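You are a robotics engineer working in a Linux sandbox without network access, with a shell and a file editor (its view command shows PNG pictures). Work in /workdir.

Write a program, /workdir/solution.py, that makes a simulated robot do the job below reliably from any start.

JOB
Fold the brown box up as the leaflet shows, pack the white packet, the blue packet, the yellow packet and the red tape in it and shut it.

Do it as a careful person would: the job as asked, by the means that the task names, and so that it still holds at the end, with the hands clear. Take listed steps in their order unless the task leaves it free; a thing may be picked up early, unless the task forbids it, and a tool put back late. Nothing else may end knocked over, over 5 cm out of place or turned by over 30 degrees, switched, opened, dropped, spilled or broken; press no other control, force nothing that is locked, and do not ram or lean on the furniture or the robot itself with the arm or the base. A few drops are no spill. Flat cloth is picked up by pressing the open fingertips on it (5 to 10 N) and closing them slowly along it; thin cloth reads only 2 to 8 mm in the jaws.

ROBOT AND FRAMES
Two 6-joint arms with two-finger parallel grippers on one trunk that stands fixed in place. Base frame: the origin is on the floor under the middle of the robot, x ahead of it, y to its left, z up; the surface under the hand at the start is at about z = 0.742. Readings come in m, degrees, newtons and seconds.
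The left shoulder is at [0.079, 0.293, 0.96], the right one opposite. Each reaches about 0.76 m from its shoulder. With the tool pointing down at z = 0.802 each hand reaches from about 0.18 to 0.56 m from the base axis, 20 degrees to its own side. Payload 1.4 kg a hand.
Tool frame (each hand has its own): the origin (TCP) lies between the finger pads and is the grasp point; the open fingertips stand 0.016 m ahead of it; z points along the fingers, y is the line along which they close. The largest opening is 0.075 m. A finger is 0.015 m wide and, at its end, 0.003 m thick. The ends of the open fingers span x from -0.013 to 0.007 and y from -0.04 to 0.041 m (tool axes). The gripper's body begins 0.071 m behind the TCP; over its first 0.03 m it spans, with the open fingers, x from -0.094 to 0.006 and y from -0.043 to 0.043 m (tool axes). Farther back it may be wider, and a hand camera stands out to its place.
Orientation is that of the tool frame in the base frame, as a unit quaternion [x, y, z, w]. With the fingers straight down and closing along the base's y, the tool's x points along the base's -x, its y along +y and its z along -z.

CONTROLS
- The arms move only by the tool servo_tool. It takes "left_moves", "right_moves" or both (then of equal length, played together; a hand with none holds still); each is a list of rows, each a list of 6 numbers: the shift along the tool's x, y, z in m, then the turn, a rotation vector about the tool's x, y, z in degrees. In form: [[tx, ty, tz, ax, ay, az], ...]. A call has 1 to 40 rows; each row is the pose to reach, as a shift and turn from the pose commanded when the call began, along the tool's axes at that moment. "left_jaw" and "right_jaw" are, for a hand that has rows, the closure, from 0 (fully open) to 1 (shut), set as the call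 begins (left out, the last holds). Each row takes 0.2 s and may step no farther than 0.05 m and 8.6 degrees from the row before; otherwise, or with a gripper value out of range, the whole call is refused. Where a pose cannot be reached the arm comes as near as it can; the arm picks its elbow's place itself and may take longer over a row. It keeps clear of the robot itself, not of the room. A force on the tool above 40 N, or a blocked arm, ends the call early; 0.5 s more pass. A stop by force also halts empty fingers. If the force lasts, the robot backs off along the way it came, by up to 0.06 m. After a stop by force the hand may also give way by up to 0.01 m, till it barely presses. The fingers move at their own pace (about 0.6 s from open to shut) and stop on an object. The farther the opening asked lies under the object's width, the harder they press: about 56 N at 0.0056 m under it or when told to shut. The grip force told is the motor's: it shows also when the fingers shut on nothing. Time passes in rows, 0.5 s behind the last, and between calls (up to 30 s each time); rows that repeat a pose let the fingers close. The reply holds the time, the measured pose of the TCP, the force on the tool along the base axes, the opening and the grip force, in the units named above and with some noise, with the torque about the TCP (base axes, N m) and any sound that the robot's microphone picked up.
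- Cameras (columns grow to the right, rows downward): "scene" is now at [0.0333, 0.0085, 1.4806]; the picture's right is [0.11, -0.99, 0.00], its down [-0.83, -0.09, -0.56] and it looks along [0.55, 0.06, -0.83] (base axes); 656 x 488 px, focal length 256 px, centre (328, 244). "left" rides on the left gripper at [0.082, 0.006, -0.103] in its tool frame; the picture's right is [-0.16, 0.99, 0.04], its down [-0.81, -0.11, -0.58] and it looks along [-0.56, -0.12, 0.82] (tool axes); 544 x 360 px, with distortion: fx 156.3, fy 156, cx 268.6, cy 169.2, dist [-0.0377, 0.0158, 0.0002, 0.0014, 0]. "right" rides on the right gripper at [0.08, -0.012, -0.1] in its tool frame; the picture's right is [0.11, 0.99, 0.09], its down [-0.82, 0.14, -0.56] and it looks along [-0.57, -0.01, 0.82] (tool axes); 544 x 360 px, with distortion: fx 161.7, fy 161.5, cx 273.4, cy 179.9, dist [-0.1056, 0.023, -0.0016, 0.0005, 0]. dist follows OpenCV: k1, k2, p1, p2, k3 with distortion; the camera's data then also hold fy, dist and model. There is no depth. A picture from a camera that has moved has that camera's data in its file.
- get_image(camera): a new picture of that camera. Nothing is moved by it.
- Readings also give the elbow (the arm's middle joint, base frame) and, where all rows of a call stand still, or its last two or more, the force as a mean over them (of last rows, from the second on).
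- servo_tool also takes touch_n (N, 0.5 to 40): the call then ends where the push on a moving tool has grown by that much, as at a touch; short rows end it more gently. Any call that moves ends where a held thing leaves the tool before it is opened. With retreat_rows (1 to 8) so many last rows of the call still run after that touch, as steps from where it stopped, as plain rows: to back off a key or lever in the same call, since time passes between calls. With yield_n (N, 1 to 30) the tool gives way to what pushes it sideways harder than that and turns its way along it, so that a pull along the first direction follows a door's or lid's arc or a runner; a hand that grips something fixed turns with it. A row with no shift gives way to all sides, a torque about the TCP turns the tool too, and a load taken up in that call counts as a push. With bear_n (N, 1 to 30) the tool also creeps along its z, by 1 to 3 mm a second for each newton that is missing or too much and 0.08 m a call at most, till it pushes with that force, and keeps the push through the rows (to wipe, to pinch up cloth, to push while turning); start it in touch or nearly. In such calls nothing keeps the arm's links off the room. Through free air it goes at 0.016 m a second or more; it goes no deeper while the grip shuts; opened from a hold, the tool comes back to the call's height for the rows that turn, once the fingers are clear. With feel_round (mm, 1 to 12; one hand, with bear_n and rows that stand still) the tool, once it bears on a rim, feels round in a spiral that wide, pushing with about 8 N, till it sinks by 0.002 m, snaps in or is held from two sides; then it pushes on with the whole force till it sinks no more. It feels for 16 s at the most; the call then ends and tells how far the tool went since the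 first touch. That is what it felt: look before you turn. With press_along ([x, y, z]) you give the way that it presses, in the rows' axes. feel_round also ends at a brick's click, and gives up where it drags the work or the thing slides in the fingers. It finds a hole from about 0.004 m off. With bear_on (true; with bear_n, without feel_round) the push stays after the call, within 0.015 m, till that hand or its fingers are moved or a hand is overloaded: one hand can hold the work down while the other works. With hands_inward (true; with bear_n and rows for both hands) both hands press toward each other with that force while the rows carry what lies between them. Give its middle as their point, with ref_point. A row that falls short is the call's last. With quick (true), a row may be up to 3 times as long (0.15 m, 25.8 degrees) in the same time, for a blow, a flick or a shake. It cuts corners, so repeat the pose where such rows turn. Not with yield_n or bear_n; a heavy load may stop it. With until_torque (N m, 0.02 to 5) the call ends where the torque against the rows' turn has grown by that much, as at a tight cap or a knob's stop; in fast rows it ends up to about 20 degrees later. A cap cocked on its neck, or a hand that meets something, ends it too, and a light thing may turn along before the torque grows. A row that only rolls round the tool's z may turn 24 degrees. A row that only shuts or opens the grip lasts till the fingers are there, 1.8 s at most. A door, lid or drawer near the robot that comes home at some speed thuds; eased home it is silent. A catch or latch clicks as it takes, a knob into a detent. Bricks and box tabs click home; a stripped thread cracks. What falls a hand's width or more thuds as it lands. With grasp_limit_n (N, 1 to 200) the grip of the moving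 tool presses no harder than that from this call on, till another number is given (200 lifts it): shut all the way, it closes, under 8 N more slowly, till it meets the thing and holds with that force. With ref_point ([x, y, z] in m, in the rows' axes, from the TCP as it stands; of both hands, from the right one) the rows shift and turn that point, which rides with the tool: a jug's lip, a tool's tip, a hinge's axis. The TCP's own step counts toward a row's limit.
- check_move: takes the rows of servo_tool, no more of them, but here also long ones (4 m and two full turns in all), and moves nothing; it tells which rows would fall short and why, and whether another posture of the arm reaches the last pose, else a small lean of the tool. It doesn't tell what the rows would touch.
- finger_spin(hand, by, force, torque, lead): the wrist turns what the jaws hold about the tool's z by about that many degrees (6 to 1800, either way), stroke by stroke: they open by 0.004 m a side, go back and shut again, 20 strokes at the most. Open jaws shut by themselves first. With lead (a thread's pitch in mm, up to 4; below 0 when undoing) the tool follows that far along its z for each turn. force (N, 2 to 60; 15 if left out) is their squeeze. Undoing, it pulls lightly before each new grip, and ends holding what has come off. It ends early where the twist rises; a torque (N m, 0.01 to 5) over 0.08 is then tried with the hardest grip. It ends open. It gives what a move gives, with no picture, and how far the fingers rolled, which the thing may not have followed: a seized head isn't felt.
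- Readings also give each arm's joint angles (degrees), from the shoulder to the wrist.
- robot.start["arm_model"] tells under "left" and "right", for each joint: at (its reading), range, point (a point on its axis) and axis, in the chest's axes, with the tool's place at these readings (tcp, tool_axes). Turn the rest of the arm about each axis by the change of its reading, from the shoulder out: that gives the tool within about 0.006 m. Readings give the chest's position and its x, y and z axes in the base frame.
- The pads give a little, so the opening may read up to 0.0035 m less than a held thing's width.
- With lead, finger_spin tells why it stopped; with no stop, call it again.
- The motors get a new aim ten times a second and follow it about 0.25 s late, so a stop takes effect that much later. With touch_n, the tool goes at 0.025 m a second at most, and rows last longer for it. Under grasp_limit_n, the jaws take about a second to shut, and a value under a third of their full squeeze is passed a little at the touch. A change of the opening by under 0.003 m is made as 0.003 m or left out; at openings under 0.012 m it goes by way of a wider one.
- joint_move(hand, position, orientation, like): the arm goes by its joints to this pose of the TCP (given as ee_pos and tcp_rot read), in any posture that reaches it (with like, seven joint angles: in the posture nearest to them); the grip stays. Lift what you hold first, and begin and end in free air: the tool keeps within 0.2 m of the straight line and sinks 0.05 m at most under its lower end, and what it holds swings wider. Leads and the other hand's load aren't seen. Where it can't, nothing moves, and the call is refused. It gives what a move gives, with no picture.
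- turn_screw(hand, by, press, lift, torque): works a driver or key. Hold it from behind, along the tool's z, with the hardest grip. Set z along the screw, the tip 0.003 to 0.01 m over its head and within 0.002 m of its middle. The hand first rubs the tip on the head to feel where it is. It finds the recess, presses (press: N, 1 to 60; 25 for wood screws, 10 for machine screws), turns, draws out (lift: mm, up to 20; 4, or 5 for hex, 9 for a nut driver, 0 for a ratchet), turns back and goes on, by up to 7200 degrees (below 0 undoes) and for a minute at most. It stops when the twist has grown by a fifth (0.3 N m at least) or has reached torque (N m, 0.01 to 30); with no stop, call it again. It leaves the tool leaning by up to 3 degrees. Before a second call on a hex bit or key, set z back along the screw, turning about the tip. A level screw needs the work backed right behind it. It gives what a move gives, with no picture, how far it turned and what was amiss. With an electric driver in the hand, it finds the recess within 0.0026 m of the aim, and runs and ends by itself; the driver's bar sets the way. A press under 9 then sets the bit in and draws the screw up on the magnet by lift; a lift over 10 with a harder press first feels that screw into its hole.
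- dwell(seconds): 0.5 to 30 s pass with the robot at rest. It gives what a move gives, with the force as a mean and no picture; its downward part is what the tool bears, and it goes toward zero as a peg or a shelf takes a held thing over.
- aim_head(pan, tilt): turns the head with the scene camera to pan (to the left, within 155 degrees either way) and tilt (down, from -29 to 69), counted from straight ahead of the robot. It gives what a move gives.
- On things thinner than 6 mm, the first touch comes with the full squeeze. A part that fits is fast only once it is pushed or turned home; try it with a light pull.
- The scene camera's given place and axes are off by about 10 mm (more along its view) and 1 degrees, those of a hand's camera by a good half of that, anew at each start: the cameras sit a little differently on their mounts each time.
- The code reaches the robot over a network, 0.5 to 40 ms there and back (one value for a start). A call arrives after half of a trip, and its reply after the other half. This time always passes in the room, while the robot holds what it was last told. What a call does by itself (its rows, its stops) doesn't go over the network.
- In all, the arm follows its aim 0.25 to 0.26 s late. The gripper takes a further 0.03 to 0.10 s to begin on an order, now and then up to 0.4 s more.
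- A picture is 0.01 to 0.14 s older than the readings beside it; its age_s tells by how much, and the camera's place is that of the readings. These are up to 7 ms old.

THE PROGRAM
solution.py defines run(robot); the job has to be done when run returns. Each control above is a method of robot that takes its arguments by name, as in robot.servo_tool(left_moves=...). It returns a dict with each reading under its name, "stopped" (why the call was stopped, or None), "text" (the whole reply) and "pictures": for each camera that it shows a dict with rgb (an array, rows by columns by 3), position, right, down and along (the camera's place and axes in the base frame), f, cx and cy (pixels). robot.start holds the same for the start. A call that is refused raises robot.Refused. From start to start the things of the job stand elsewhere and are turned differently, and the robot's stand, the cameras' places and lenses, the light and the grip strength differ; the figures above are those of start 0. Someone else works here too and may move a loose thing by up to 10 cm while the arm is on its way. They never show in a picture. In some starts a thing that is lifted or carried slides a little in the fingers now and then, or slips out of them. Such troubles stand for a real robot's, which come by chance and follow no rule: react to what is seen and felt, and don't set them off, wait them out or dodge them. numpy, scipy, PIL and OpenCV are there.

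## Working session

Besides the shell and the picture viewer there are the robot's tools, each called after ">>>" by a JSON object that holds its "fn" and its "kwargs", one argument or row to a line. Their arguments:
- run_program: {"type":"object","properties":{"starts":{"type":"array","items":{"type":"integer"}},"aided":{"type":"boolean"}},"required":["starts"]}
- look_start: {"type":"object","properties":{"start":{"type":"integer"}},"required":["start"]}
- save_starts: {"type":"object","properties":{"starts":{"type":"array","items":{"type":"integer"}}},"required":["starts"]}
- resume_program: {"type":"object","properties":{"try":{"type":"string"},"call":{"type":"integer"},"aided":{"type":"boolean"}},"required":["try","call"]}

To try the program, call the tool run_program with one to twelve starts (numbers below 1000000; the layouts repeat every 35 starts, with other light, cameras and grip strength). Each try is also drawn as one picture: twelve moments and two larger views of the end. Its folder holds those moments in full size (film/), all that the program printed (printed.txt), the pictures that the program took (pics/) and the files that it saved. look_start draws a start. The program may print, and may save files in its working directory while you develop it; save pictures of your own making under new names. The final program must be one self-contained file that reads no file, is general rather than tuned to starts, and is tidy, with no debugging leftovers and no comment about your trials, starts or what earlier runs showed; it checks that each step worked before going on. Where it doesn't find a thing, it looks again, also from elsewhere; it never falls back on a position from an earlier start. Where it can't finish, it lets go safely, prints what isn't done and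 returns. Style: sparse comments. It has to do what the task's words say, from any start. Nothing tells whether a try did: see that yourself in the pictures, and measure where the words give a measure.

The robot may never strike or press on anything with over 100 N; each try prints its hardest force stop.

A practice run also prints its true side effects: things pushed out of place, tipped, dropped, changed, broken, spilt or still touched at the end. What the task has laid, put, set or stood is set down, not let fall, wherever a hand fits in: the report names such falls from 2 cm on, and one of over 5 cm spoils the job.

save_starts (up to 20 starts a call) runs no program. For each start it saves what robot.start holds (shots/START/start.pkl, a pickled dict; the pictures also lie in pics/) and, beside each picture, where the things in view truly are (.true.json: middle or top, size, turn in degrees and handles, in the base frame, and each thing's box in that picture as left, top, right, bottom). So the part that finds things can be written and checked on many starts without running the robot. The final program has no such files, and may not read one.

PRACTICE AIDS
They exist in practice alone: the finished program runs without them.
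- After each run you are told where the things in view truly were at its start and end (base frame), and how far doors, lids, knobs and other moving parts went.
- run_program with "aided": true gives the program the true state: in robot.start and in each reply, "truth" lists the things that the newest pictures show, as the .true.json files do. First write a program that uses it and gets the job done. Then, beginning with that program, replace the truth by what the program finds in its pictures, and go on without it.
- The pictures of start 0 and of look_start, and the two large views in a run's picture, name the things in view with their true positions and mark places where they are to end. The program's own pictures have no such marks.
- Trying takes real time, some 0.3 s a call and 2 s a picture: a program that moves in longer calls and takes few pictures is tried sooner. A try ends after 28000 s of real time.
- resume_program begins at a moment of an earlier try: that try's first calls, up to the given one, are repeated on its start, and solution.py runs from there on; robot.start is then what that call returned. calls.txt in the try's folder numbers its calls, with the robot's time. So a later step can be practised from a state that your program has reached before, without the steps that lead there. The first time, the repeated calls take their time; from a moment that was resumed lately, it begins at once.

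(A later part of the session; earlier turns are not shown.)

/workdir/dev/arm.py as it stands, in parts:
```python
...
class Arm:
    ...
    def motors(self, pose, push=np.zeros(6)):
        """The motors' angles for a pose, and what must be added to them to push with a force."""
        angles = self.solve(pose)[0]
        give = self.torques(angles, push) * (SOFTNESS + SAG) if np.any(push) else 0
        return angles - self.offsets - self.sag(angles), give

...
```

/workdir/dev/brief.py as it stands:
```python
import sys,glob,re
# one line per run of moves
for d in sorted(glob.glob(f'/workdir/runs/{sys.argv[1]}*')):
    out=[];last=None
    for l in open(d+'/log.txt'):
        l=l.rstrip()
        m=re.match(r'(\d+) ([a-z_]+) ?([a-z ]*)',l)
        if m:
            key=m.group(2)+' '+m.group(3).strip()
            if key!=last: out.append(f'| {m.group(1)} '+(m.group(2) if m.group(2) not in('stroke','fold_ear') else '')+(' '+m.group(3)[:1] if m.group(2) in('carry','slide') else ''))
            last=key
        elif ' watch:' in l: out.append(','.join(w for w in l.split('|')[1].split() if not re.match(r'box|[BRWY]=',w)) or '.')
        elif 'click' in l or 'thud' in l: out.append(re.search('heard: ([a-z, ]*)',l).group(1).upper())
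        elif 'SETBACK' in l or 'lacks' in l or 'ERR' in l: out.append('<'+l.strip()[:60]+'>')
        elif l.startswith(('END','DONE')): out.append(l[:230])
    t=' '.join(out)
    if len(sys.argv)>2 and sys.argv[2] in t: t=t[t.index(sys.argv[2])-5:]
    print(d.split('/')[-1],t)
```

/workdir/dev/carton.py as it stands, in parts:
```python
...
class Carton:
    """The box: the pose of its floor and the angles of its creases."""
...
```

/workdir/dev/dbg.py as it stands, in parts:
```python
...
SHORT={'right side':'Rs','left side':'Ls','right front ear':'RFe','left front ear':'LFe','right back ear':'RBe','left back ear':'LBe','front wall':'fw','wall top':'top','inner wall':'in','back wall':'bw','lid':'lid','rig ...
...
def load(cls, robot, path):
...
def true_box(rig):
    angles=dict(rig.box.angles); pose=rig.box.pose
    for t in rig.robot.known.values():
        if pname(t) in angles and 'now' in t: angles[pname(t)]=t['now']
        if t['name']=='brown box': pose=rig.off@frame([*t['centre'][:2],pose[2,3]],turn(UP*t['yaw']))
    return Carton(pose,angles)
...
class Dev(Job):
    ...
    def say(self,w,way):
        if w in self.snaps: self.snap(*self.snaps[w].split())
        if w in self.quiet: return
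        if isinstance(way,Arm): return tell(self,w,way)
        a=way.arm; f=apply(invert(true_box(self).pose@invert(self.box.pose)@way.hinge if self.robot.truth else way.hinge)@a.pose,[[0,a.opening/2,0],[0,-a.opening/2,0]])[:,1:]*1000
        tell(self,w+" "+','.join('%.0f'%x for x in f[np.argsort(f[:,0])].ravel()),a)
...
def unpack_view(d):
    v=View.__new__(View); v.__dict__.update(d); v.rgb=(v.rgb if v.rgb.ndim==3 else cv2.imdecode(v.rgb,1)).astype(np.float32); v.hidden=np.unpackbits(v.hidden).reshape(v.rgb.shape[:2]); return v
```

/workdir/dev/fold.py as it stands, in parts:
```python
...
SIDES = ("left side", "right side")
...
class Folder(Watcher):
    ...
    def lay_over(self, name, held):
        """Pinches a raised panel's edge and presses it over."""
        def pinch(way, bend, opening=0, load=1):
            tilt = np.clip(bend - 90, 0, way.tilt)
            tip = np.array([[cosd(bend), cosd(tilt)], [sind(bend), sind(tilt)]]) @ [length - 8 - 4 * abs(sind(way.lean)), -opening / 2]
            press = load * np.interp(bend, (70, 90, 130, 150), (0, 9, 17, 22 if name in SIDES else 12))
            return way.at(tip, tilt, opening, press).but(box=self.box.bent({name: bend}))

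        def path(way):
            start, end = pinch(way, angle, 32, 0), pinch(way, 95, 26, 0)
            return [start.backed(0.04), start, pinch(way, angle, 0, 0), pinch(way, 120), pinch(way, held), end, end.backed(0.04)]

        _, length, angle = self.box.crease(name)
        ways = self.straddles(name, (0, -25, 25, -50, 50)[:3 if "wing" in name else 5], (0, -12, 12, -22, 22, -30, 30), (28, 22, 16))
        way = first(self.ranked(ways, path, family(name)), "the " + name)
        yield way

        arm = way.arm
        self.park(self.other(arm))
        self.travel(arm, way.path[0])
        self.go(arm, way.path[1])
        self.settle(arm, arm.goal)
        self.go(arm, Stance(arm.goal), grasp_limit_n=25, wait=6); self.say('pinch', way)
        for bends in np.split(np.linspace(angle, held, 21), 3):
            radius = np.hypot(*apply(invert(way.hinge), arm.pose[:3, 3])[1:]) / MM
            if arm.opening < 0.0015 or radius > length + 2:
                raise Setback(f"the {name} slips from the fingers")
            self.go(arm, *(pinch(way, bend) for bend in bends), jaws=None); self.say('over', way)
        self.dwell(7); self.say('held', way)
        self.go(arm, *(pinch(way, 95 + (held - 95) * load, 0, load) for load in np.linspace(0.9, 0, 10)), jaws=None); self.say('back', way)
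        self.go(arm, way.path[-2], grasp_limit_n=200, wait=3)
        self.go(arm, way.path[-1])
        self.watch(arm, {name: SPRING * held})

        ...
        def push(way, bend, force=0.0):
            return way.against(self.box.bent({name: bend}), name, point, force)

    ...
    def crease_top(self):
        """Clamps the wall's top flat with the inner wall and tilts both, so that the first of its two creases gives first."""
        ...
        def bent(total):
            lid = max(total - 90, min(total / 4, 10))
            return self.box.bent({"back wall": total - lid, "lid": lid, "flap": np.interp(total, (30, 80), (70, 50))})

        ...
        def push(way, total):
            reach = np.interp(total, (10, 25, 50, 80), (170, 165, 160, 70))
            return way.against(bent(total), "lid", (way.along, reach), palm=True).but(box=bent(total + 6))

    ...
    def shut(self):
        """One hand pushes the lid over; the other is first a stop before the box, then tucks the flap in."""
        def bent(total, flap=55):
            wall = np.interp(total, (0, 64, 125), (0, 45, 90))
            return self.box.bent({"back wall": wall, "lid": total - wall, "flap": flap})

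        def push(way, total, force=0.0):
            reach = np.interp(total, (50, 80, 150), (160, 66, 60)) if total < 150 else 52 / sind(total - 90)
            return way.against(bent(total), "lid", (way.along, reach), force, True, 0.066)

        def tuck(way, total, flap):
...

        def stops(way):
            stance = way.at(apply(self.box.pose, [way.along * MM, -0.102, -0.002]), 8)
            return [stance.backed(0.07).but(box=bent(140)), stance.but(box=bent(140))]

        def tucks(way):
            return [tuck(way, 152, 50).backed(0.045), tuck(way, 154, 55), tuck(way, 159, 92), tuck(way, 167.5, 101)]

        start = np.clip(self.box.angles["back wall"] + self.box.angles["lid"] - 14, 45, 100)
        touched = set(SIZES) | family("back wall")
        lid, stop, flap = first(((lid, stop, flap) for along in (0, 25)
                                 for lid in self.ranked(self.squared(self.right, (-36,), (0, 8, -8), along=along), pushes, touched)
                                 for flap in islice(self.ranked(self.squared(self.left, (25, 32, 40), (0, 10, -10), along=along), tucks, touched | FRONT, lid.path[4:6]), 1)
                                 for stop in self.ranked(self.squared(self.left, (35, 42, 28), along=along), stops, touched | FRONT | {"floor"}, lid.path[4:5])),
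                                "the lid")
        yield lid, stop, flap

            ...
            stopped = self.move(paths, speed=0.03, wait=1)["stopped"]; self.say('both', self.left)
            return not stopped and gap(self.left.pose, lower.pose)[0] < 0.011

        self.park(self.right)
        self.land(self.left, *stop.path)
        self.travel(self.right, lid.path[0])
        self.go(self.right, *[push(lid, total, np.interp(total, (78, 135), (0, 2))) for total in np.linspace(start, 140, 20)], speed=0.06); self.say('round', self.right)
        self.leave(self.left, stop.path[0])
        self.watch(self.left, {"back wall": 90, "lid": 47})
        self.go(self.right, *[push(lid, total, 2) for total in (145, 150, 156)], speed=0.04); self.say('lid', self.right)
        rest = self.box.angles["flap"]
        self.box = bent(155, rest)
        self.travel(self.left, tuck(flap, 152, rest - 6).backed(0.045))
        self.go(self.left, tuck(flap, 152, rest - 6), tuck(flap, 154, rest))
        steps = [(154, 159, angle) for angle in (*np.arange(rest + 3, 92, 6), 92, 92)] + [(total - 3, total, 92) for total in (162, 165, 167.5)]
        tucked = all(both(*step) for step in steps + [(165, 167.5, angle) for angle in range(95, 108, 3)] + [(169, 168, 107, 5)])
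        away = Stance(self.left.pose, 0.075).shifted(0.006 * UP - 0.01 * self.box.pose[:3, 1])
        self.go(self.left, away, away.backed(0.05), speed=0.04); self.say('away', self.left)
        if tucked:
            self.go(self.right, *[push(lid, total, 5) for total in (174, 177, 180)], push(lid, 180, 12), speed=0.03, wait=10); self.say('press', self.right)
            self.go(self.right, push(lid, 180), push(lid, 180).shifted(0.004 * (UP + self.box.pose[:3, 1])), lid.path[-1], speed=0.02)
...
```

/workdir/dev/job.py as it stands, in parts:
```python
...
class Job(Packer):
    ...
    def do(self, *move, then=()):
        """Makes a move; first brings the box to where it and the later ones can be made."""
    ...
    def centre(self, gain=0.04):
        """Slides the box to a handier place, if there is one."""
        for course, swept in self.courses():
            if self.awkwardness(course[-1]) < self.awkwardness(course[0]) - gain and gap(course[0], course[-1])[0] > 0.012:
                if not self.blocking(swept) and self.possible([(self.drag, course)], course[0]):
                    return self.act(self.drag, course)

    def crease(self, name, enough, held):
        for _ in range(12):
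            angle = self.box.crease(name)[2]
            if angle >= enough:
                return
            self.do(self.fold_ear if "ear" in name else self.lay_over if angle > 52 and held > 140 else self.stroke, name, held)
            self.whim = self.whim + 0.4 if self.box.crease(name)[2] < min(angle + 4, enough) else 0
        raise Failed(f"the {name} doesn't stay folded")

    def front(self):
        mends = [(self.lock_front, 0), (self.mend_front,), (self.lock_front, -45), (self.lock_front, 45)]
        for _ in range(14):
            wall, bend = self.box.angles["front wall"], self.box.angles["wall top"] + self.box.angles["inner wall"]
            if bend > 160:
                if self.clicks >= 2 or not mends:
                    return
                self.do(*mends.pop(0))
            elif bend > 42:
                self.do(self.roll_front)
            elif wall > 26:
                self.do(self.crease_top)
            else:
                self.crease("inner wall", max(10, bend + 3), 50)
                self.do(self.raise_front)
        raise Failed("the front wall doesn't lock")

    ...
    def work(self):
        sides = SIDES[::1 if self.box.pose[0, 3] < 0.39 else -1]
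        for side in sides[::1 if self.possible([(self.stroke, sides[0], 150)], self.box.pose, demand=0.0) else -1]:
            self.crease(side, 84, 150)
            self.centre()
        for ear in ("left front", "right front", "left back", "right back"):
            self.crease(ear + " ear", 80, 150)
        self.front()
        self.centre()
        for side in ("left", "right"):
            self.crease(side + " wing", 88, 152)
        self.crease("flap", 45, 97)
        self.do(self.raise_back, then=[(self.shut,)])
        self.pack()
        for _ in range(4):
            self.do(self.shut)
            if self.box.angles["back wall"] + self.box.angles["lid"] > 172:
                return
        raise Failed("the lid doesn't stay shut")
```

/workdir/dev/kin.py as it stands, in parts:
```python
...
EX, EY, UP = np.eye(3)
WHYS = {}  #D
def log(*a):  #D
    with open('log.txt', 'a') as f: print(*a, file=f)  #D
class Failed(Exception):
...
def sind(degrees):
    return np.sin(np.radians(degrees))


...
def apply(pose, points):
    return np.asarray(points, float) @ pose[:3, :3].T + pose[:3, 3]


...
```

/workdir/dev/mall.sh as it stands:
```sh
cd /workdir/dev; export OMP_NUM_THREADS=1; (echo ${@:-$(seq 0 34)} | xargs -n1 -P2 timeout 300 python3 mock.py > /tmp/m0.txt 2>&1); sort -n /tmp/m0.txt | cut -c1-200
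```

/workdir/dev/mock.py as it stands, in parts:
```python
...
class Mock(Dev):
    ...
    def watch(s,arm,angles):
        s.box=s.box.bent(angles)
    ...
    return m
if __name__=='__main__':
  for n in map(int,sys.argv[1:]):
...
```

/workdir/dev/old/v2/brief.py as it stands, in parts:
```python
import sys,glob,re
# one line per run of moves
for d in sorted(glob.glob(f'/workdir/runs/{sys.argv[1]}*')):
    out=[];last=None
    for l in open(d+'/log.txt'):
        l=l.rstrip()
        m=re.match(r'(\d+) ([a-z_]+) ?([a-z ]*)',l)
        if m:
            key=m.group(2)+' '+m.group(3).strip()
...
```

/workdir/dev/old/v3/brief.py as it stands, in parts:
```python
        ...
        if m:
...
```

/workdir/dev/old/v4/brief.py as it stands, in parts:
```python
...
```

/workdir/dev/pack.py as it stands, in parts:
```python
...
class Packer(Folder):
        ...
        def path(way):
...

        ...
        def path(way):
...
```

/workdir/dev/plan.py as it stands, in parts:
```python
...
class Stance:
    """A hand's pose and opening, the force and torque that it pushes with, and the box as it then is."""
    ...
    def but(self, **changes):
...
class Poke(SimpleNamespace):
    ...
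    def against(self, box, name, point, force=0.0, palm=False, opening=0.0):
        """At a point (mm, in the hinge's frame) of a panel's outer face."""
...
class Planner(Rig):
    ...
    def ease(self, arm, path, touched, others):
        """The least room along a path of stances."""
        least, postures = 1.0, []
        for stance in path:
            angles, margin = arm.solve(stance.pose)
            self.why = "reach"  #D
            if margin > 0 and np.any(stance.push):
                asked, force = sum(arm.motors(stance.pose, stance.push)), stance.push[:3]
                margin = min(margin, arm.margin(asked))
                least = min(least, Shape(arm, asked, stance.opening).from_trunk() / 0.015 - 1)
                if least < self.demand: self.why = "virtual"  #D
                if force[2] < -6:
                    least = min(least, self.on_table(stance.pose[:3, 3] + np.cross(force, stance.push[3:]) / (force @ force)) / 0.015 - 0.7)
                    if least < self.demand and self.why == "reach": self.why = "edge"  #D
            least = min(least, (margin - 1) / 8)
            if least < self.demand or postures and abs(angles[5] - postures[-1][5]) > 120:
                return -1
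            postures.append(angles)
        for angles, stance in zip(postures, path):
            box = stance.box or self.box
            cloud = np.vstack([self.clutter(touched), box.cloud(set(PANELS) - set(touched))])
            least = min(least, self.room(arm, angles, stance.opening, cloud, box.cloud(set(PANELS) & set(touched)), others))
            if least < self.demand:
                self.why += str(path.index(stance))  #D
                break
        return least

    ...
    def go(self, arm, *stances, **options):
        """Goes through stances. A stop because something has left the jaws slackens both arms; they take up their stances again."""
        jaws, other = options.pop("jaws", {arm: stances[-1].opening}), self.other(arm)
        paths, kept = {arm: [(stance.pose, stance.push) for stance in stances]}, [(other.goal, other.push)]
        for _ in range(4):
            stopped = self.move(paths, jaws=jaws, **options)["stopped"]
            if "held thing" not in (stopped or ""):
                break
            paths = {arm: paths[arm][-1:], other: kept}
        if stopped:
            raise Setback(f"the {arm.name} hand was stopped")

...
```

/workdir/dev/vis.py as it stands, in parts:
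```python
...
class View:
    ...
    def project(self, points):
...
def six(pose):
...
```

```bash
cd /workdir; python3 dev/brief.py 100_start147 | cut -c1-500; tail -14 runs/100_start147/log.txt | cut -c1-170; echo; python3 dev/brief.py 100_start169 raise_front| cut -c1-700;  grep -A9 -m1 "crease_top" runs/100_start169/log.txt | cut -c1-150; grep -A6 raise_back runs/100_start154/log.txt | cut -c1-150;  grep -h -A5 raise_back runs/100_start1{50,52,61}/log.txt | grep -E "held|watch" | cut -c1-150
```

```text
100_start147 | 38  . Rs=22 Rs=28 Rs=32 Rs=61 | 119 lay_over Rs=88 | 134 drag . | 142  . . Ls=22 Ls=28 Ls=54 | 240 lay_over <SETBACK the left side slips from the fingers> Ls=29,Lw=1 END 252 SystemError('box moved') {} [('work', 1727), ('crease', 1687), ('do', 1652), ('act', 1644), ('watch', 1848)]
  191 held -10,4,38,34: r -106,51,19 e-7,1,2 F-2,-0,21 o56.4 | box422,-80/173 Ls=45
  201 watch: | box421,-80/173 Ls=22
201 stroke left side 150 r(50,180,0,30)1.0
  213 held 0,4,37,27: r -102,46,16 e-12,-4,3 F-1,-1,21 o43.0 | box413,-78/173 Ls=58 Rs=87
  222 watch: | box407,-78/173 Ls=28
222 stroke left side 150 r(36,180,0,30)1.0
  234 held -12,3,15,19: r -93,33,11 e-10,-3,2 F-3,1,22 o31.1 | Ls=95
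  240 watch: | box401,-77/174 Ls=54
240 lay_over left side 150 r(50,180,0,28)1.0
  244 pinch 27,38,30,38: r -117,50,38 e-2,0,2 F-1,-1,2 o3.7 | box398,-77/174 Ls=56
  # 246 servo_tool stopped in row 5 (right hand): the held thing left the tool; the commanded pose is now the measured one []
  SETBACK the left side slips from the fingers
  252 watch: | box296,-103/-175 Ls=29 Lw=1
END 252 SystemError('box moved') {} [('work', 1727), ('crease', 1687), ('do', 1652), ('act', 1644), ('watch', 1848)]

100_start169  362 raise_front fw=37,in=12,top=4 | 380 crease_top <SETBACK the left hand was stopped> fw=16,in=7,top=19 | 397  fw=10 fw=10,in=8,top=19 fw=10,in=9,top=20 LFe=87,fw=10,in=9,top=19 fw=10,in=8,top=19 RFe=88,fw=10,in=9,top=20 fw=10 RFe=88,Rs=87,fw=10,in=8,top=19 LFe=86,fw=10,in=9,top=19 fw=10,in=8,top=19 fw=10,in=8,top=18 LFe=87,fw=10,in=8,top=19 END 594 Failed("the inner wall doesn't stay folded") {'things': 1} [('guarded', 1858), ('work', 1731), ('front', 1704), ('crease', 1689)]
380 crease_top l(-12,0,-20,5)0.9
  386 around 26,41,48,20: l 13,-134,30 e1,-1,-3 F-1,-1,0 o30.0 |
  387 clamp 36,33,37,31: l 13,-132,32 e1,-1,-2 F-0,0,0 o2.3 | box481,-206/-174 fw=40 in=2
  # 388 servo_tool stopped in row 26 (left hand): the arm was blocked (hand on something outside); the commanded pose is now the measured o []
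  SETBACK the left hand was stopped
  # 394 servo_tool  ['left hand out of reach, approached as far as the arm can: row 28 (row 28: joint 4 at its end (1 is at the shoulder); short by 0.
  397 watch: | box477,-206/-174 fw=16 in=7 top=19
397 stroke inner wall 50 r(0,0,-22,30)0.8
  405 held -18,-3,38,29: r 8,-150,29 e8,1,-7 F1,2,28 o64.7 | box475,-208/-173 fw=0 in=8
  413 watch: | box475,-210/-173 fw=10
600 raise_back r(0,180,30,60)1.0 r(-40,0,180,40)1.0 l(15,45,-20)0.0
  609 pinch: r 1,342,17 e1,-1,-1 F1,1,0 o1.9 | top=81
  611 drawn: r -0,202,220 e-0,-1,-1 F1,1,-3 o1.9 | box401,-27/177 flap=56 lid=11
  616 under: r 40,317,22 e0,0,-1 F-0,1,-0 | lid=-3
  618 held: r 38,68,113 e-2,4,-0 F1,2,1 | bw=90 lid=24
  625 watch: | bw=40
625 carry red tape slots l()1.0 l(270,34,34)1.0
  703 held: r 40,69,112 e0,5,-1 F1,1,2 | bw=90 lid=24
  708 watch: | bw=40 lid=10
  687 held: r 40,69,110 e0,6,-3 F-0,1,0 | box402,-89/169 bw=90 lid=24
  692 watch: | LBe=88 bw=40
  741 held: r 1,69,111 e1,5,-1 F1,2,1 | bw=90 lid=24
  746 watch: | LBe=90 RBe=89 bw=40
```

```bash
cd /workdir; sed -n '244,252p' runs/100_start147/calls.txt; cd dev; cat > r3.py <<'E'
from dbg import *
import sys
ims=[]
for a in sys.argv[1:]:
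    r,c=a.split('/'); d=pickle.load(open(f'/workdir/runs/{r}/rec/{c}.pkl','rb'))
    for v in d['views'][:2]: ims.append(cv2.resize(unpack_view(v).rgb.astype(np.uint8),(544,400)))
cv2.imwrite('/workdir/view/a.png',np.hstack(ims[:3])[...,::-1])
E
python3 r3.py 100_start147/240 100_start147/252; cat > t7.py <<'E'
from mock import *
os.chdir('/tmp')
m=load(Mock,None,'100_start154/718'); print({SHORT.get(k):round(v) for k,v in m.box.angles.items()}, six(m.box.pose))
try: next(m.shut())
except NoWay: print(WHYS)
E
python3 t7.py; grep -h -B1 -A3 "drag" ../runs/100_start154/log.txt | tail -12 | cut -c1-150; grep -h "round\| lid:" ../runs/100_start1{50,52,61}/log.txt | cut -c1-200
```

```text
244 493.1 s servo_tool
245 495.5 s servo_tool
246 497.0 s servo_tool
247 499.0 s servo_tool
248 501.1 s servo_tool
249 502.2 s servo_tool
250 504.4 s servo_tool
251 504.4 s get_image
252 504.4 s get_image
{None: 0, 'fw': 90, 'top': 81, 'in': 98, 'bw': 47, 'lid': 34, 'flap': 54, 'Rs': 90, 'RFe': 90, 'RBe': 92, 'Rw': 102, 'Ls': 89, 'LFe': 90, 'LBe': 91, 'Lw': 90} [405.6  -5.4 748.2   0.    0.  178.1]
{'reach': 6, 'touched1': 6}
--
  386 watch: |
386 drag  l(0,180,0,90)1.0 [414.1 -25.7 178.6]
  396 watch: | box411,-27/178 Rs=90
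396 stroke left wing 152 r(0,0,0,30)1.0
  406 held -18,3,29,32: r -94,255,17 e-6,2,2 F-3,-0,21 o55.0 | box412,-28/178 Lw=14
--
  course [414.1 -25.7 178.6] []
482 drag  l(0,180,0,90)1.0 [414.1 -25.7 178.6]
  492 watch: | box411,-26/178
492 stroke right wing 152 r(0,0,12,30)1.0
  503 held -19,5,27,34: r 93,253,19 e6,-0,3 F2,-1,26 o55.0 | box409,-26/178 Rw=15
  385 around 25,41,46,20: l 42,-132,30 e-0,-1,-5 F-0,-1,-0 o29.9 |
  777 round: r -0,77,75 e-0,-1,3 F-1,1,4 o66.1 | box416,-41/178 B=382,-87,746/178 LBe=90 R=447,-5,745/178 W=382,-6,746/-2 Y=451,-69,745/-2 bw=90 lid=44
  781 lid: r -1,70,59 e-1,-2,3 F0,1,3 o66.4 | box416,-40/178 R=447,-4,745/178 W=382,-5,746/-2 Y=451,-68,745/-2 lid=62
  331 around 25,41,47,20: l -0,-133,31 e2,-1,-2 F0,-0,-1 o30.1 |
  758 round: r 1,77,73 e1,-1,1 F1,2,3 o66.2 | box403,-85/169 B=356,-122,756/79 LBe=90 R=372,-45,755/-161 W=444,-66,756/79 Y=414,-124,755/79 bw=90 in=85 lid=45
  765 lid: r 4,70,58 e4,-2,2 F1,1,3 o66.2 | box406,-72/169 B=358,-109,756/79 LBe=90 R=375,-33,755/-161 W=446,-53,756/79 Y=416,-112,755/79 bw=90 lid=63
  376 around 24,41,46,21: l 27,-132,31 e1,0,-0 F2,-1,1 o29.8 |
  812 round: r 1,77,73 e1,-0,1 F-0,2,2 o65.5 | box405,-17/169 B=422,-66,762/80 R=359,-53,761/15 RBe=90 W=372,22,762/-10 Y=450,14,761/80 bw=90 lid=44
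  819 lid: r 5,68,60 e5,-3,4 F1,2,3 o65.7 | box408,-1/170 B=425,-52,762/80 R=361,-39,761/15 RBe=90 W=374,36,762/-10 Y=451,28,761/80 bw=90 lid=60
```

View /workdir/view/a.png

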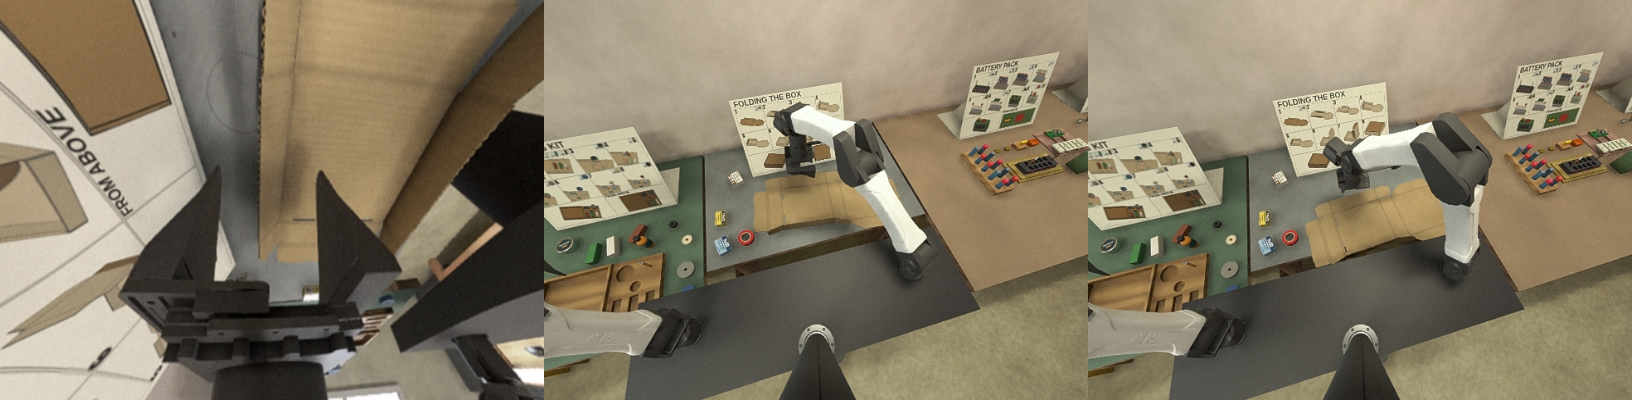

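```bash
cd /workdir/dev; cat > t8.py <<'E'
from mock import *
import glob
os.chdir('/tmp')
for d in sorted(glob.glob('/workdir/runs/100*')):
    T=open(d+'/log.txt').read(); out=[]
    for c,desc in re.findall(r'^(\d+) crease_top (\S+)',T,re.M):
        m=load(Mock,None,d.split('/')[-1]+'/'+c); w=next(m.crease_top())
        out+=[desc,np.abs([w.arm.motors(s.pose,s.push)[1] for s in w.path]).max(0)]
    for c,n in re.findall(r'^(\d+) lay_over (\w+ side)',T,re.M):
        m=load(Mock,None,d.split('/')[-1]+'/'+c); l=re.search(r'pinch.*',T[T.index(f'\n{c} lay_over'):]).group(0)
        out+=['%.0f>'%m.box.angles[n]+''.join(re.findall(r'[LR]s=(\d+)',l)[:1])+re.search(r' o[\d.]+',l).group(0)]
    print(d[-3:],*out)
E
python3 t8.py; for s in 141 145 149 150 152 154 159 161; do python3 brief.py 100_start$s raise_front | sed 's/| [0-9]* drag.*//; s/| [0-9]*  .*//' | cut -c1-330; done; grep -h "#.*stopped" ../runs/100*/log.txt | cut -c1-110 | sed 's/.*stopped in row [0-9]*//' | sort | uniq -c
```

```text
100_start141  358 raise_front fw=39,in=17,top=5 | 379 crease_top fw=10,in=7,top=51 | 395 roll_front Ls=89,in=103,top=76 | 436 lock_front CLICK, CLICK in=85 
100_start145  307 raise_front fw=38,in=16,top=1 | 326 crease_top fw=10,in=8,top=52 | 340 roll_front CLICK, CLICK . 
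100_start149  356 raise_front fw=38,in=14,top=1 | 374 crease_top fw=10,in=10,top=50 | 389 roll_front CLICK, CLICK . 
100_start150  363 raise_front fw=38,in=8,top=9 | 382 crease_top fw=10,in=5,top=54 | 394 roll_front CLICK, CLICK . 
100_start152  306 raise_front fw=39,in=16,top=1 | 326 crease_top fw=10,in=7,top=51 | 340 roll_front . | 387 lock_front CLICK, CLICK . 
100_start154  310 raise_front fw=38,in=14,top=4 | 327 crease_top Rs=85,fw=10,in=6,top=54 | 340 roll_front CLICK, CLICK . 
100_start159  286 raise_front fw=38,in=6,top=14 | 309 crease_top fw=10,in=4,top=53 | 322 roll_front <SETBACK the inner wall jams> LFe=87,Ls=87,RFe=86,Rs=87,fw=52,in=6,top=54 CLICK, CLICK . 
100_start161  357 raise_front fw=38,in=19,top=1 | 374 crease_top fw=10,in=8,top=52 | 387 roll_front CLICK, CLICK . 
      1  (left hand): the arm was blocked (hand on something outside); the command
      1  (left hand): the force on the tool passed its limit at 40 N (the readings 
      5  (right hand): the force on the tool passed its limit at 40 N (the readings
      1  (right hand): the force on the tool passed its limit at 40 N (the readings 
      7  (right hand): the held thing left the tool; the commanded pose is now the Traceback (most recent call last):
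  File "/workdir/dev/t8.py", line 8, in <module>
    out+=[desc,np.abs([w.arm.motors(s.pose,s.push)[1] for s in w.path]).max(0)]
               ~~~~~~^^^^^^^^^^^^^^^^^^^^^^^^^^^^^^^^^^^^^^^^^^^^^^^^^^
ValueError: setting an array element with a sequence. The requested array has an inhomogeneous shape after 1 dimensions. The detected shape was (9,) + inhomogeneous part.
```

```bash
cd /workdir/dev; sed -i 's/s.push)\[1\] for s/s.push)[1]+np.zeros(6) for s/' t8.py; python3 t8.py; for s in 141 152; do awk '/roll_front/{f=1} /lock_front/{f=0} f' ../runs/100_start$s/log.txt | tail -8 | cut -c1-120; done; awk '/roll_front/{f=1} /SETBACK/{exit} f' ../runs/100_start159/log.txt | cut -c1-120
```

```text
141 l(26,0,0,5)1.0 [ 0.   8.1  3.1  6.4 23.4  4.9] 60>67 o3.1 59>84 o2.6 82>88 o2.1
145 l(-42,0,-10,5)1.0 [ 0.   7.4  3.2  1.6 23.2  5.4] 65>76 o3.2 68>86 o2.2
147 61>75 o3.0 54>56 o3.7
149 l(0,0,0,5)1.0 [ 0.   6.9  2.7  5.5 23.6  4.9] 61>86 o2.2 83>89 o2.2 68>88 o2.2 82>89 o2.2
150 l(-42,0,-10,5)1.0 [ 0.   8.3  4.1 13.8 19.   5.4] 59>81 o2.6 66>72 o2.6
152 l(0,0,-10,5)1.0 [ 0.   9.2  4.8 14.7 18.6  5.4] 59>70 o3.5 64>77 o3.2
154 l(-26,0,-10,5)1.0 [ 0.   7.2  3.2  2.8 22.7  5.4] 63>72 o3.8 59>84 o2.2
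159 l(-12,0,0,5)1.0 [ 0.   8.3  3.5  5.5 23.7  4.9] 55>75 o3.2 56>75 o3.8
161 l(-26,0,-10,5)1.0 [ 0.   7.5  3.7 10.3 20.5  5.4] 62>66 o4.8 60>85 o2.3
169 l(-12,0,-20,5)0.9 [ 0.  10.1  5.7 25.3 11.5  5.8] 56>82 o2.3 61>73 o3.6
  423 more -35,11,3,11: l -2,-81,11 e-2,2,-2 F-1,1,3 o37.7 | in=46
  424 squeezed -6,12,2,12: l -1,-94,12 e-1,-1,0 F0,-0,-2 o8.6 | LFe=90 Ls=88 RFe=90 in=109 top=72
  425 eased -7,12,2,12: l -2,-94,12 e-2,-1,4 F-1,-0,8 o8.6 | in=108
  426 eased -7,12,2,12: l -2,-94,12 e-2,-1,4 F0,0,8 o8.6 |
  427 eased -7,12,2,12: l -2,-94,12 e-2,-1,4 F-0,0,9 o8.6 |
  428 eased -7,12,2,12: l -2,-94,12 e-2,-1,4 F1,-0,8 o8.6 |
  430 open -15,4,15,4: l 2,-97,4 e2,-4,-2 F1,-0,0 o29.6 | in=104 top=75
  436 watch: | Ls=89 in=103 top=76
  372 more -35,13,3,12: l 44,-81,12 e-1,2,-2 F0,1,4 o37.8 | in=46
  373 squeezed -7,13,2,13: l 45,-93,13 e0,-0,-0 F-1,2,0 o8.3 | box408,-202/176 LFe=90 RFe=90 in=111 top=69
  374 eased -8,13,1,13: l 45,-92,13 e0,1,4 F1,-0,8 o9.0 | in=110 top=70
  375 eased -8,13,1,13: l 45,-92,13 e0,1,3 F-1,1,7 o9.0 | in=107 top=73
  376 eased -8,12,2,12: l 46,-93,12 e1,1,2 F2,-1,7 o9.3 | in=100 top=80
  377 eased -8,12,2,12: l 46,-93,12 e1,1,2 F0,-1,5 o9.3 |
  379 open -17,10,13,10: l 46,-94,10 e1,-1,3 F-2,1,0 o30.4 | in=99
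  387 watch: |
```

```bash
cd /workdir; awk '/raise_back/{f=1} f' runs/100_start154/log.txt | grep -vE "leg|down|grip" | tail -22 | cut -c1-150; python3 dev/brief.py 100_start161 raise_back | cut -c1-300;  python3 dev/brief.py 100_start152 raise_back | cut -c1-300
```

```text
668 carry yellow packet slots l()0.7 l(270,14,14)1.0
  672 watch: |
  684 watch: |
684 shut r(-36,0,180,0)1.0 l(35,0,180,0)1.0 l(25,0,180,0)1.0
  692 round: r 2,76,74 e2,-1,2 F3,1,3 o66.2 | box401,-22/177 B=441,8,759/-93 R=364,4,758/87 W=359,-58,760/-93 Y=429,-50,759/-3 bw=90 lid=43
  698 watch: | box402,-9/177 B=441,21,759/-93 LBe=92 R=365,17,758/88 RBe=92 W=360,-46,760/-93 Y=430,-37,759/-3 bw=79 lid=46
  699 lid: r 6,68,70 e6,-3,14 F3,3,8 o65.9 | box403,-9/178 B=442,21,759/-93 LBe=91 R=366,17,758/88 Rw=102 W=361,-46,760/-93 Y=431,-37,759/-3 bw=90 lid
  702 both: l -1,-63,119 e-1,3,4 F0,0,1 o74.9 | box403,-8/178 W=361,-45,760/-93 lid=56
  703 both: l 1,-61,113 e1,2,1 F1,-1,0 o74.9 | lid=58
  704 both: l 2,-62,109 e2,-1,-1 F2,-2,0 o74.9 | lid=59
  705 both: l 1,-58,106 e1,0,-1 F1,-1,1 o74.9 | lid=60
  706 both: l -1,-56,105 e-1,-0,-1 F0,-0,1 o74.9 |
  707 both: l -1,-53,106 e-1,-0,1 F-1,0,0 o74.9 | lid=59
  708 both: l -1,-51,105 e-1,-0,1 F2,0,1 o74.9 |
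  709 both: l -2,-50,104 e-2,1,0 F-0,-0,1 o74.9 | box404,-8/178 Y=431,-36,759/-3
  710 both: l -1,-53,96 e-1,-0,2 F-1,-0,3 o74.9 | flap=54 lid=62
  711 both: l -0,-53,93 e-0,1,9 F1,-3,5 o74.9 | lid=63
  712 both: l -0,-54,89 e-0,0,12 F-0,-4,7 o75.2 | lid=65
  713 away: l 0,-86,138 e1,1,-1 F2,1,-1 o74.9 | box404,-7/178 B=443,22,759/-92 R=366,18,758/88 W=362,-44,760/-93 Y=432,-35,759/-3 lid=54
  718 watch: | box404,-6/178 B=443,23,759/-92 R=366,19,758/88 W=362,-44,760/-92
  no way no hand gets at the lid {'things0': 5, 'things': 1, 'reach': 6, 'touched1': 6}
END 718 NoWay('no hand gets at the lid') {'reach': 4870, 'touched1': 1601, 'plate0': 15, 'virtual': 246} [('work', 1739), ('do', 1652), ('act', 1638),
100_start161  722 raise_back LBe=90,RBe=89,bw=40 | 746 carry r . . | 760 carry w flap=56 . | 773 carry b . . | 789 carry y . . | 804 shut RBe=89,bw=86,lid=36 Ls=90,RBe=90,Rw=88,bw=88,flap=85,lid=94 DONE 844 0
100_start152  670 raise_back LBe=88,bw=40 | 692 carry r flap=54 . | 707 carry w . . | 723 carry b . . | 737 carry y . . | 750 shut LBe=89,bw=86,lid=36 RBe=90,bw=88,flap=85,lid=94 DONE 793 0
```

```bash
cd /workdir/dev && python3 - <<'E'
s=open('fold.py').read()
s=s.replace('''            return way.against(bent(total), "lid", (way.along, reach), force, True, 0.066)
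''','''            stance = way.against(bent(total), "lid", (way.along, reach), force, True, 0.075 if total < 153 else 0.066)
            return stance if total < 140 else stance.but(push=-force * UP)
''')
s=s.replace("start = np.clip(self.box.angles[\"back wall\"] + self.box.angles[\"lid\"] - 14, 45, 100)","start = 40 if self.box.angles[\"back wall\"] + self.box.angles[\"lid\"] < 92 else 80")
s=s.replace('''        self.watch(self.left, {"back wall": 90, "lid": 47})
        self.go(self.right, *[push(lid, total, 2) for total in (145, 150, 156)], speed=0.04); self.say('lid', self.right)
        rest = self.box.angles["flap"]
        self.box = bent(155, rest)
''','''        self.watch(self.left, {"back wall": 87, "lid": 42})
        self.go(self.right, *[push(lid, total, 3) for total in (140, 146, 152)], speed=0.04)
        self.go(self.right, push(lid, 156, 3), speed=0.04, wait=2); self.say('lid', self.right)
        self.watch(self.left, {"back wall": 90, "lid": 63})
        rest = self.box.angles["flap"]
''')
s=s.replace("[length - 8 - 4 * abs(sind(way.lean))","[length - 10 - 4 * abs(sind(way.lean))").replace("(0, 9, 17, 22 if name in SIDES else 12)","(0, 9, 17, 22)").replace('(0, -25, 25, -50, 50)[:3 if "wing" in name else 5]','(0, -25, 25, -50, 50)')
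s=s.replace("Stance(arm.goal), grasp_limit_n=25, wait=6)","Stance(arm.goal), grasp_limit_n=38, wait=6)").replace("for bend in bends), jaws=None); self.say('over', way)","for bend in bends), grasp_limit_n=38 if bends[0] < 80 else 25); self.say('over', way)")
s=s.replace("Pinches a raised panel's edge","Pinches a raised side's edge")
open('fold.py','w').write(s)
s=open('plan.py').read()
s=s.replace('''            if "held thing" not in (stopped or ""):''','''            if "held thing" not in (stopped or "") or arm.opening < 0.0012:''')
s=s.replace('''                asked, force = sum(arm.motors(stance.pose, stance.push)), stance.push[:3]
                margin = min(margin, arm.margin(asked))
''','''                (asked, give), force = arm.motors(stance.pose, stance.push), stance.push[:3]
                asked = asked + give
                margin = min(margin, arm.margin(asked), 8 * (24.6 - np.abs(give).max()))
''')
open('plan.py','w').write(s)
s=open('job.py').read()
a=s.index("    def crease(self"); b=s.index("    def front(self")
s=s[:a]+'''    def crease(self, name, enough, held):
        for _ in range(14):
            angle = self.box.crease(name)[2]
            if angle >= enough - 4 * self.whim:
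                self.whim = 0
                return
            if self.whim > 1:
                self.centre(-0.05)
            self.do(self.fold_ear if "ear" in name else self.lay_over if angle > 58 and name in SIDES else self.stroke, name, held)
            self.whim = min(self.whim + 0.4, 1.2) if self.box.crease(name)[2] < angle + 4 else 0
        raise Failed(f"the {name} doesn't stay folded")

'''+s[b:]
s=s.replace('''        for _ in range(14):
            wall, bend''','''        for tries in range(14):
            wall, bend''').replace('max(10, bend + 3), 50)','min(10 + 3 * tries, 19), 50)').replace('''" wing", 88, 152)''','''" wing", 87, 165)''')
open('job.py','w').write(s)
E
cat vis.py; grep -n "^def \|^TIP\|^DOWN" kin.py
```

```text
from carton import *

# ---------------------------------------------------------------- pictures


class View:
    """A picture with its camera."""

    def __init__(self, picture):
        self.rgb = np.asarray(picture["rgb"], np.float32)
        self.focal = np.array([picture["f"], picture.get("fy", picture["f"])])
        self.centre = np.array([picture["cx"], picture["cy"]]) - 0.5
        self.dist = np.array(picture.get("dist", np.zeros(5)), float)
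        u, _, v = np.linalg.svd(np.stack([picture["right"], picture["down"], picture["along"]], 1))
        self.given = self.pose = frame(picture["position"], u @ v)
        self.arm = self.angles = None
        self.hidden = np.zeros(self.rgb.shape[:2], np.uint8)

    def placed(self, head, play=0):
        """The camera's true pose."""
        arm = self.arm
        if arm is None:
            return self.given @ head
        return arm.base(self.angles) @ arm.forward(self.angles + arm.offsets + play) @ arm.bracket @ arm.mount

    def hide(self, body):
        """Masks a convex body, given in the camera's frame."""
        ahead = body[np.hypot(body[:, 0], body[:, 1]) < 3 * body[:, 2]]
        if len(ahead) > 2:
            hull = cv2.convexHull(self.pixels(ahead).astype(np.int32))
            cv2.fillConvexPoly(self.hidden, hull, 1)
            cv2.polylines(self.hidden, [hull], True, 1, 14 if self.arm else 5)

    def pixels(self, local):
        depth = np.maximum(local[..., 2], 1e-3)
        if not self.dist.any():
            return np.float32(self.centre) + np.float32(self.focal) * local[..., :2] / depth[..., None]
        x, y = local[..., 0] / depth, local[..., 1] / depth
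        k1, k2, p1, p2, k3 = self.dist
        r = np.minimum(x * x + y * y, 9)
        scale = 1 + r * (k1 + r * (k2 + r * k3))
        return self.centre + self.focal * np.stack([x * scale + 2 * p1 * x * y + p2 * (r + 2 * x * x),
                                                    y * scale + 2 * p2 * x * y + p1 * (r + 2 * y * y)], -1)

    def project(self, points):
        return self.pixels(apply(invert(self.pose), points))

    def shows(self, local, border=4):
        pixels = self.pixels(local)
        framed = np.all((pixels > border) & (pixels < np.array(self.rgb.shape[1::-1]) - border), -1)
        return framed & (local[..., 2] > 0.02) & (np.hypot(local[..., 0], local[..., 1]) < 2 * local[..., 2])


def sample(image, pixels):
    pixels = np.asarray(pixels, np.float32)
    if pixels.ndim == 2:
        return sample(image, pixels[None])[0]
    return cv2.remap(image, pixels[..., 0], pixels[..., 1], cv2.INTER_LINEAR, borderMode=cv2.BORDER_REPLICATE)


OUTLINE = mirrored([
    [32, -205], [34, -208], [66, -208], [68, -205], [86.3, -205], [88.7, -154.5], [130, -154.5], [141, -133],
    [141, -93], [142.5, -93], [142.5, 93], [141, 93], [141, 131], [130, 151], [88, 152], [100, 157], [112, 168],
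    [122, 182], [131, 200], [131, 307], [88, 323], [83.5, 330], [71, 373]])
LEAFLET = mirrored([[210, 0], [210, 307]])
STAND = frame(axes=turn(-90 * UP) @ turn(59.7 * EX))
TABLE = np.array([[0, -408], [545, -408], [545, 408], [0, 408]], float)


def seek(view, feature, outline, pose, spans, inset=np.eye(4)):
    """The pose within spans (mm, mm, degrees) at which a feature best falls off across an outline, and how well it does."""
    points, ways = rim(outline, 14)
    feature = np.where(view.hidden, np.nan, cv2.GaussianBlur(feature, (0, 0), 0.7)).astype(np.float32)

    def scan(pose, spans, step):
        margin = np.cross(UP, ways) * max(step, 4)
        pairs = apply(inset, np.vstack([points + margin, points - margin]) * MM)
        shifts = corners(*(np.arange(-span, span + 1, step) for span in spans[:2]), [0]) * MM
        seen, found = invert(view.pose) @ pose, []
        for yaw in np.arange(-spans[2], spans[2] + 0.01, step / 3):
            spin = about(pairs.mean(0), UP, yaw)
            local = np.float32(shifts @ seen[:3, :3].T)[:, None] + np.float32(apply(seen @ spin, pairs))
            scores = np.nan_to_num(np.tanh(np.subtract(*np.hsplit(sample(feature, view.pixels(local)), 2)))).mean(1)
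            found.append((pose @ frame(shifts[scores.argmax()]) @ spin, scores.max()))
        return sorted(found, key=lambda entry: -entry[1])

    closer = [scan(rough, (20, 20, 4), 4)[0] for rough, _ in scan(pose, spans, min(9, spans[0] / 10))[:10]]
    return scan(max(closer, key=lambda entry: entry[1])[0], (6, 6, 1.5), 1.5)[0]


def trace_blank(view, box, reaches):
    """Fits the flat blank's outline. Gives its pose in the camera's frame with the covariance, or None."""
    pose = invert(view.pose) @ box
    inner = apply(pose, [[x, y, 0] for x in np.linspace(-0.06, 0.06, 9) for y in np.linspace(-0.15, 0.3, 30)])
    if view.shows(inner).sum() < 20:
        return None
    colours = sample(view.rgb, view.pixels(inner[view.shows(inner)]))
    card = np.median(colours[colours.sum(1) >= 0.6 * np.percentile(colours.sum(1), 85)], 0)
    warmth = (view.rgb[..., 0] - view.rgb[..., 2]) / max(card[0] - card[2], 20)
    points, ways = rim(OUTLINE)
    points = (points + 1.5 * UP) * MM
    for reach in reaches:
        local = apply(pose, points)
        pixels = view.pixels(local)
        along = unit(view.pixels(apply(pose, points + ways * MM)) - pixels)
        normals = along[:, ::-1] * [-1, 1]
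        steps = np.arange(-reach - 2, reach + 2.1, 0.5)
        lines = pixels[:, None] + steps[:, None] * normals[:, None]
        profile = sum(sample(warmth, lines + k * along[:, None]) for k in (-1, 0, 1)) / 3
        fall = -2 * ndimage.gaussian_filter1d(profile, 1.5, axis=1, order=1)
        peak, row = fall[:, 4:-4].argmax(1) + 4, np.arange(len(points))
        before, top, after = fall[row, peak - 1], fall[row, peak], fall[row, peak + 1]
        shift = steps[peak] + 0.25 * np.clip((before - after) / (before - 2 * top + after - 1e-9), -2, 2)
        found = pixels + shift[:, None] * normals
        good = view.shows(local) & (top > 0.1) & (top >= before) & (top >= after) & (sample(view.hidden, found) == 0)
        if good.sum() < 60:
            return None
        trace = points[good], found[good], normals[good]
        fit = least_squares(lambda x: np.r_[misfit(view, nudge(x) @ pose, trace), x[:3] * reach * 0.03],
                            np.zeros(6), loss="cauchy", f_scale=max(reach / 6, 0.4))
        pose = nudge(fit.x) @ pose
    close = np.abs(misfit(view, pose, trace)) < 0.7
    if close.sum() < max(60, 0.6 * (view.shows(local) & (sample(view.hidden, pixels) == 0)).sum()):
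        return None
    slopes = np.stack([misfit(view, nudge(0.1 * e) @ pose, trace) - misfit(view, pose, trace) for e in np.eye(6)], 1)
    return pose, np.linalg.inv(100 * slopes[close].T @ slopes[close])


def misfit(view, pose, trace):
    points, found, normals = trace
    return ((view.pixels(apply(pose, points)) - found) * normals).sum(1)


def six(pose):
    return np.r_[pose[:3, 3] / MM, turn_vector(pose[:3, :3])]


PLAY = np.array([0.12, 0.06, 0.06, 0.15, 0.15, 0.2])


def calibrate(arms, box, traced):
    """Fits the arms' errors, the cameras' mounts and the blank's pose to the traced views."""
    arm_spread = [0.6, 0.6, 0.5, 3, 2, 4, 3, 4, 9, 0.4, 0.3, 0.3, 20, 20, 10, 0.3, 0.6, 0.05]
    spread = np.array(2 * arm_spread + [8, 8, 18, 1, 1, 1] + [40, 40, 15, 5])

    weights = []
    for view, (_, doubt) in traced:
        still = view.placed(np.eye(4))
        moves = np.array([six(invert(view.placed(np.eye(4), play)) @ still) for play in np.diag(PLAY)])
        weights.append(np.linalg.cholesky(np.linalg.inv(doubt + moves.T @ moves)).T)

    def misses(x):
        x = x * spread
        for arm, part in zip(arms, (x[:18], x[18:36])):
            foot = frame(arm.points[0] - 0.03 * UP)
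            arm.offsets, arm.mount, arm.shift = part[:6], nudge(part[6:12]), part[12:15] * MM
            arm.foot = foot @ frame(axes=turn(part[15:] - 0.65 * EY)) @ invert(foot)
        head, place = nudge(x[36:42]), box @ nudge([*x[42:45], 0, 0, x[45]])
        return head, place, np.array([weight @ six(invert(view.placed(head)) @ place @ invert(seen))
                                      for weight, (view, (seen, _)) in zip(weights, traced)])

    def residuals(x):
        seen, homes = misses(x)[2].ravel(), [frame([0.35, arm.points[0][1], 0.85], DOWN) for arm in arms]
        return np.concatenate([seen, x] + [(arm.to_true(home) - home)[:3, 3] / 0.006 for arm, home in zip(arms, homes)])

    x = least_squares(residuals, np.zeros(len(spread)), loss="soft_l1", f_scale=3).x
    return *misses(x), x * spread
20:def log(*a):  #D
37:def unit(v):
42:def sind(degrees):
46:def cosd(degrees):
50:def turn(vector):
55:def turn_vector(matrix):
59:def frame(position=(0, 0, 0), axes=np.eye(3)):
65:def invert(pose):
69:def apply(pose, points):
73:def about(point, axis, degrees):
79:def nudge(six):
84:def blend(a, b, share):
89:def gap(a, b):
```

```bash
cd /workdir/dev && sed -i 's/if angle >= enough - 4 \* self.whim:/if angle >= enough * (1 - 0.05 * self.whim):/' job.py && (bash mall.sh > /tmp/mall.txt 2>&1 &)
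cat > r4.py <<'E'
from dbg import *
import sys,glob
def rec(path):
    d=pickle.load(open(path if path[0]=='/' else '/workdir/runs/'+path.replace('/','/rec/')+'.pkl','rb'))
    calls,st,arms,known=d['state']; rig=SimpleNamespace(box=Carton(*st['box']),off=st['off'],robot=SimpleNamespace(known=known))
    d['before']=rig.box; d['true']=true_box(rig); d['views']=[unpack_view(v) for v in d['views']]; d['st']=st; d['known']=known; d['calls']=calls
    return d
if __name__=='__main__':
    rows=[]
    for a in sys.argv[1:]:
        d=rec(a); row=[]
        for v in d['views'][:2]:
            im=v.rgb.astype(np.uint8)
            if not v.arm:
                c=v.project(apply(d['true'].pose,[0,.08,0])).astype(int); im=cv2.resize(im[c[1]-66:c[1]+54,c[0]-110:c[0]+110],None,fx=3,fy=3,interpolation=cv2.INTER_CUBIC)
            row.append(im)
        rows.append(np.hstack(row))
    cv2.imwrite('/workdir/view/a.png',np.vstack(rows)[...,::-1])
E
ls ../runs/100_start152/rec | sort -n | tr '\n' ' ' | sed 's/.pkl//g'; python3 r4.py 100_start152/326 100_start152/438 100_start152/764
```

```text
55 69 84 99 112 127 145 162 177 194 212 229 246 261 280 294 306 326 340 387 397 408 422 438 456 472 484 496 514 529 544 561 578 595 608 626 640 654 670 692 695 707 710 723 726 737 740 750 764 793 
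```

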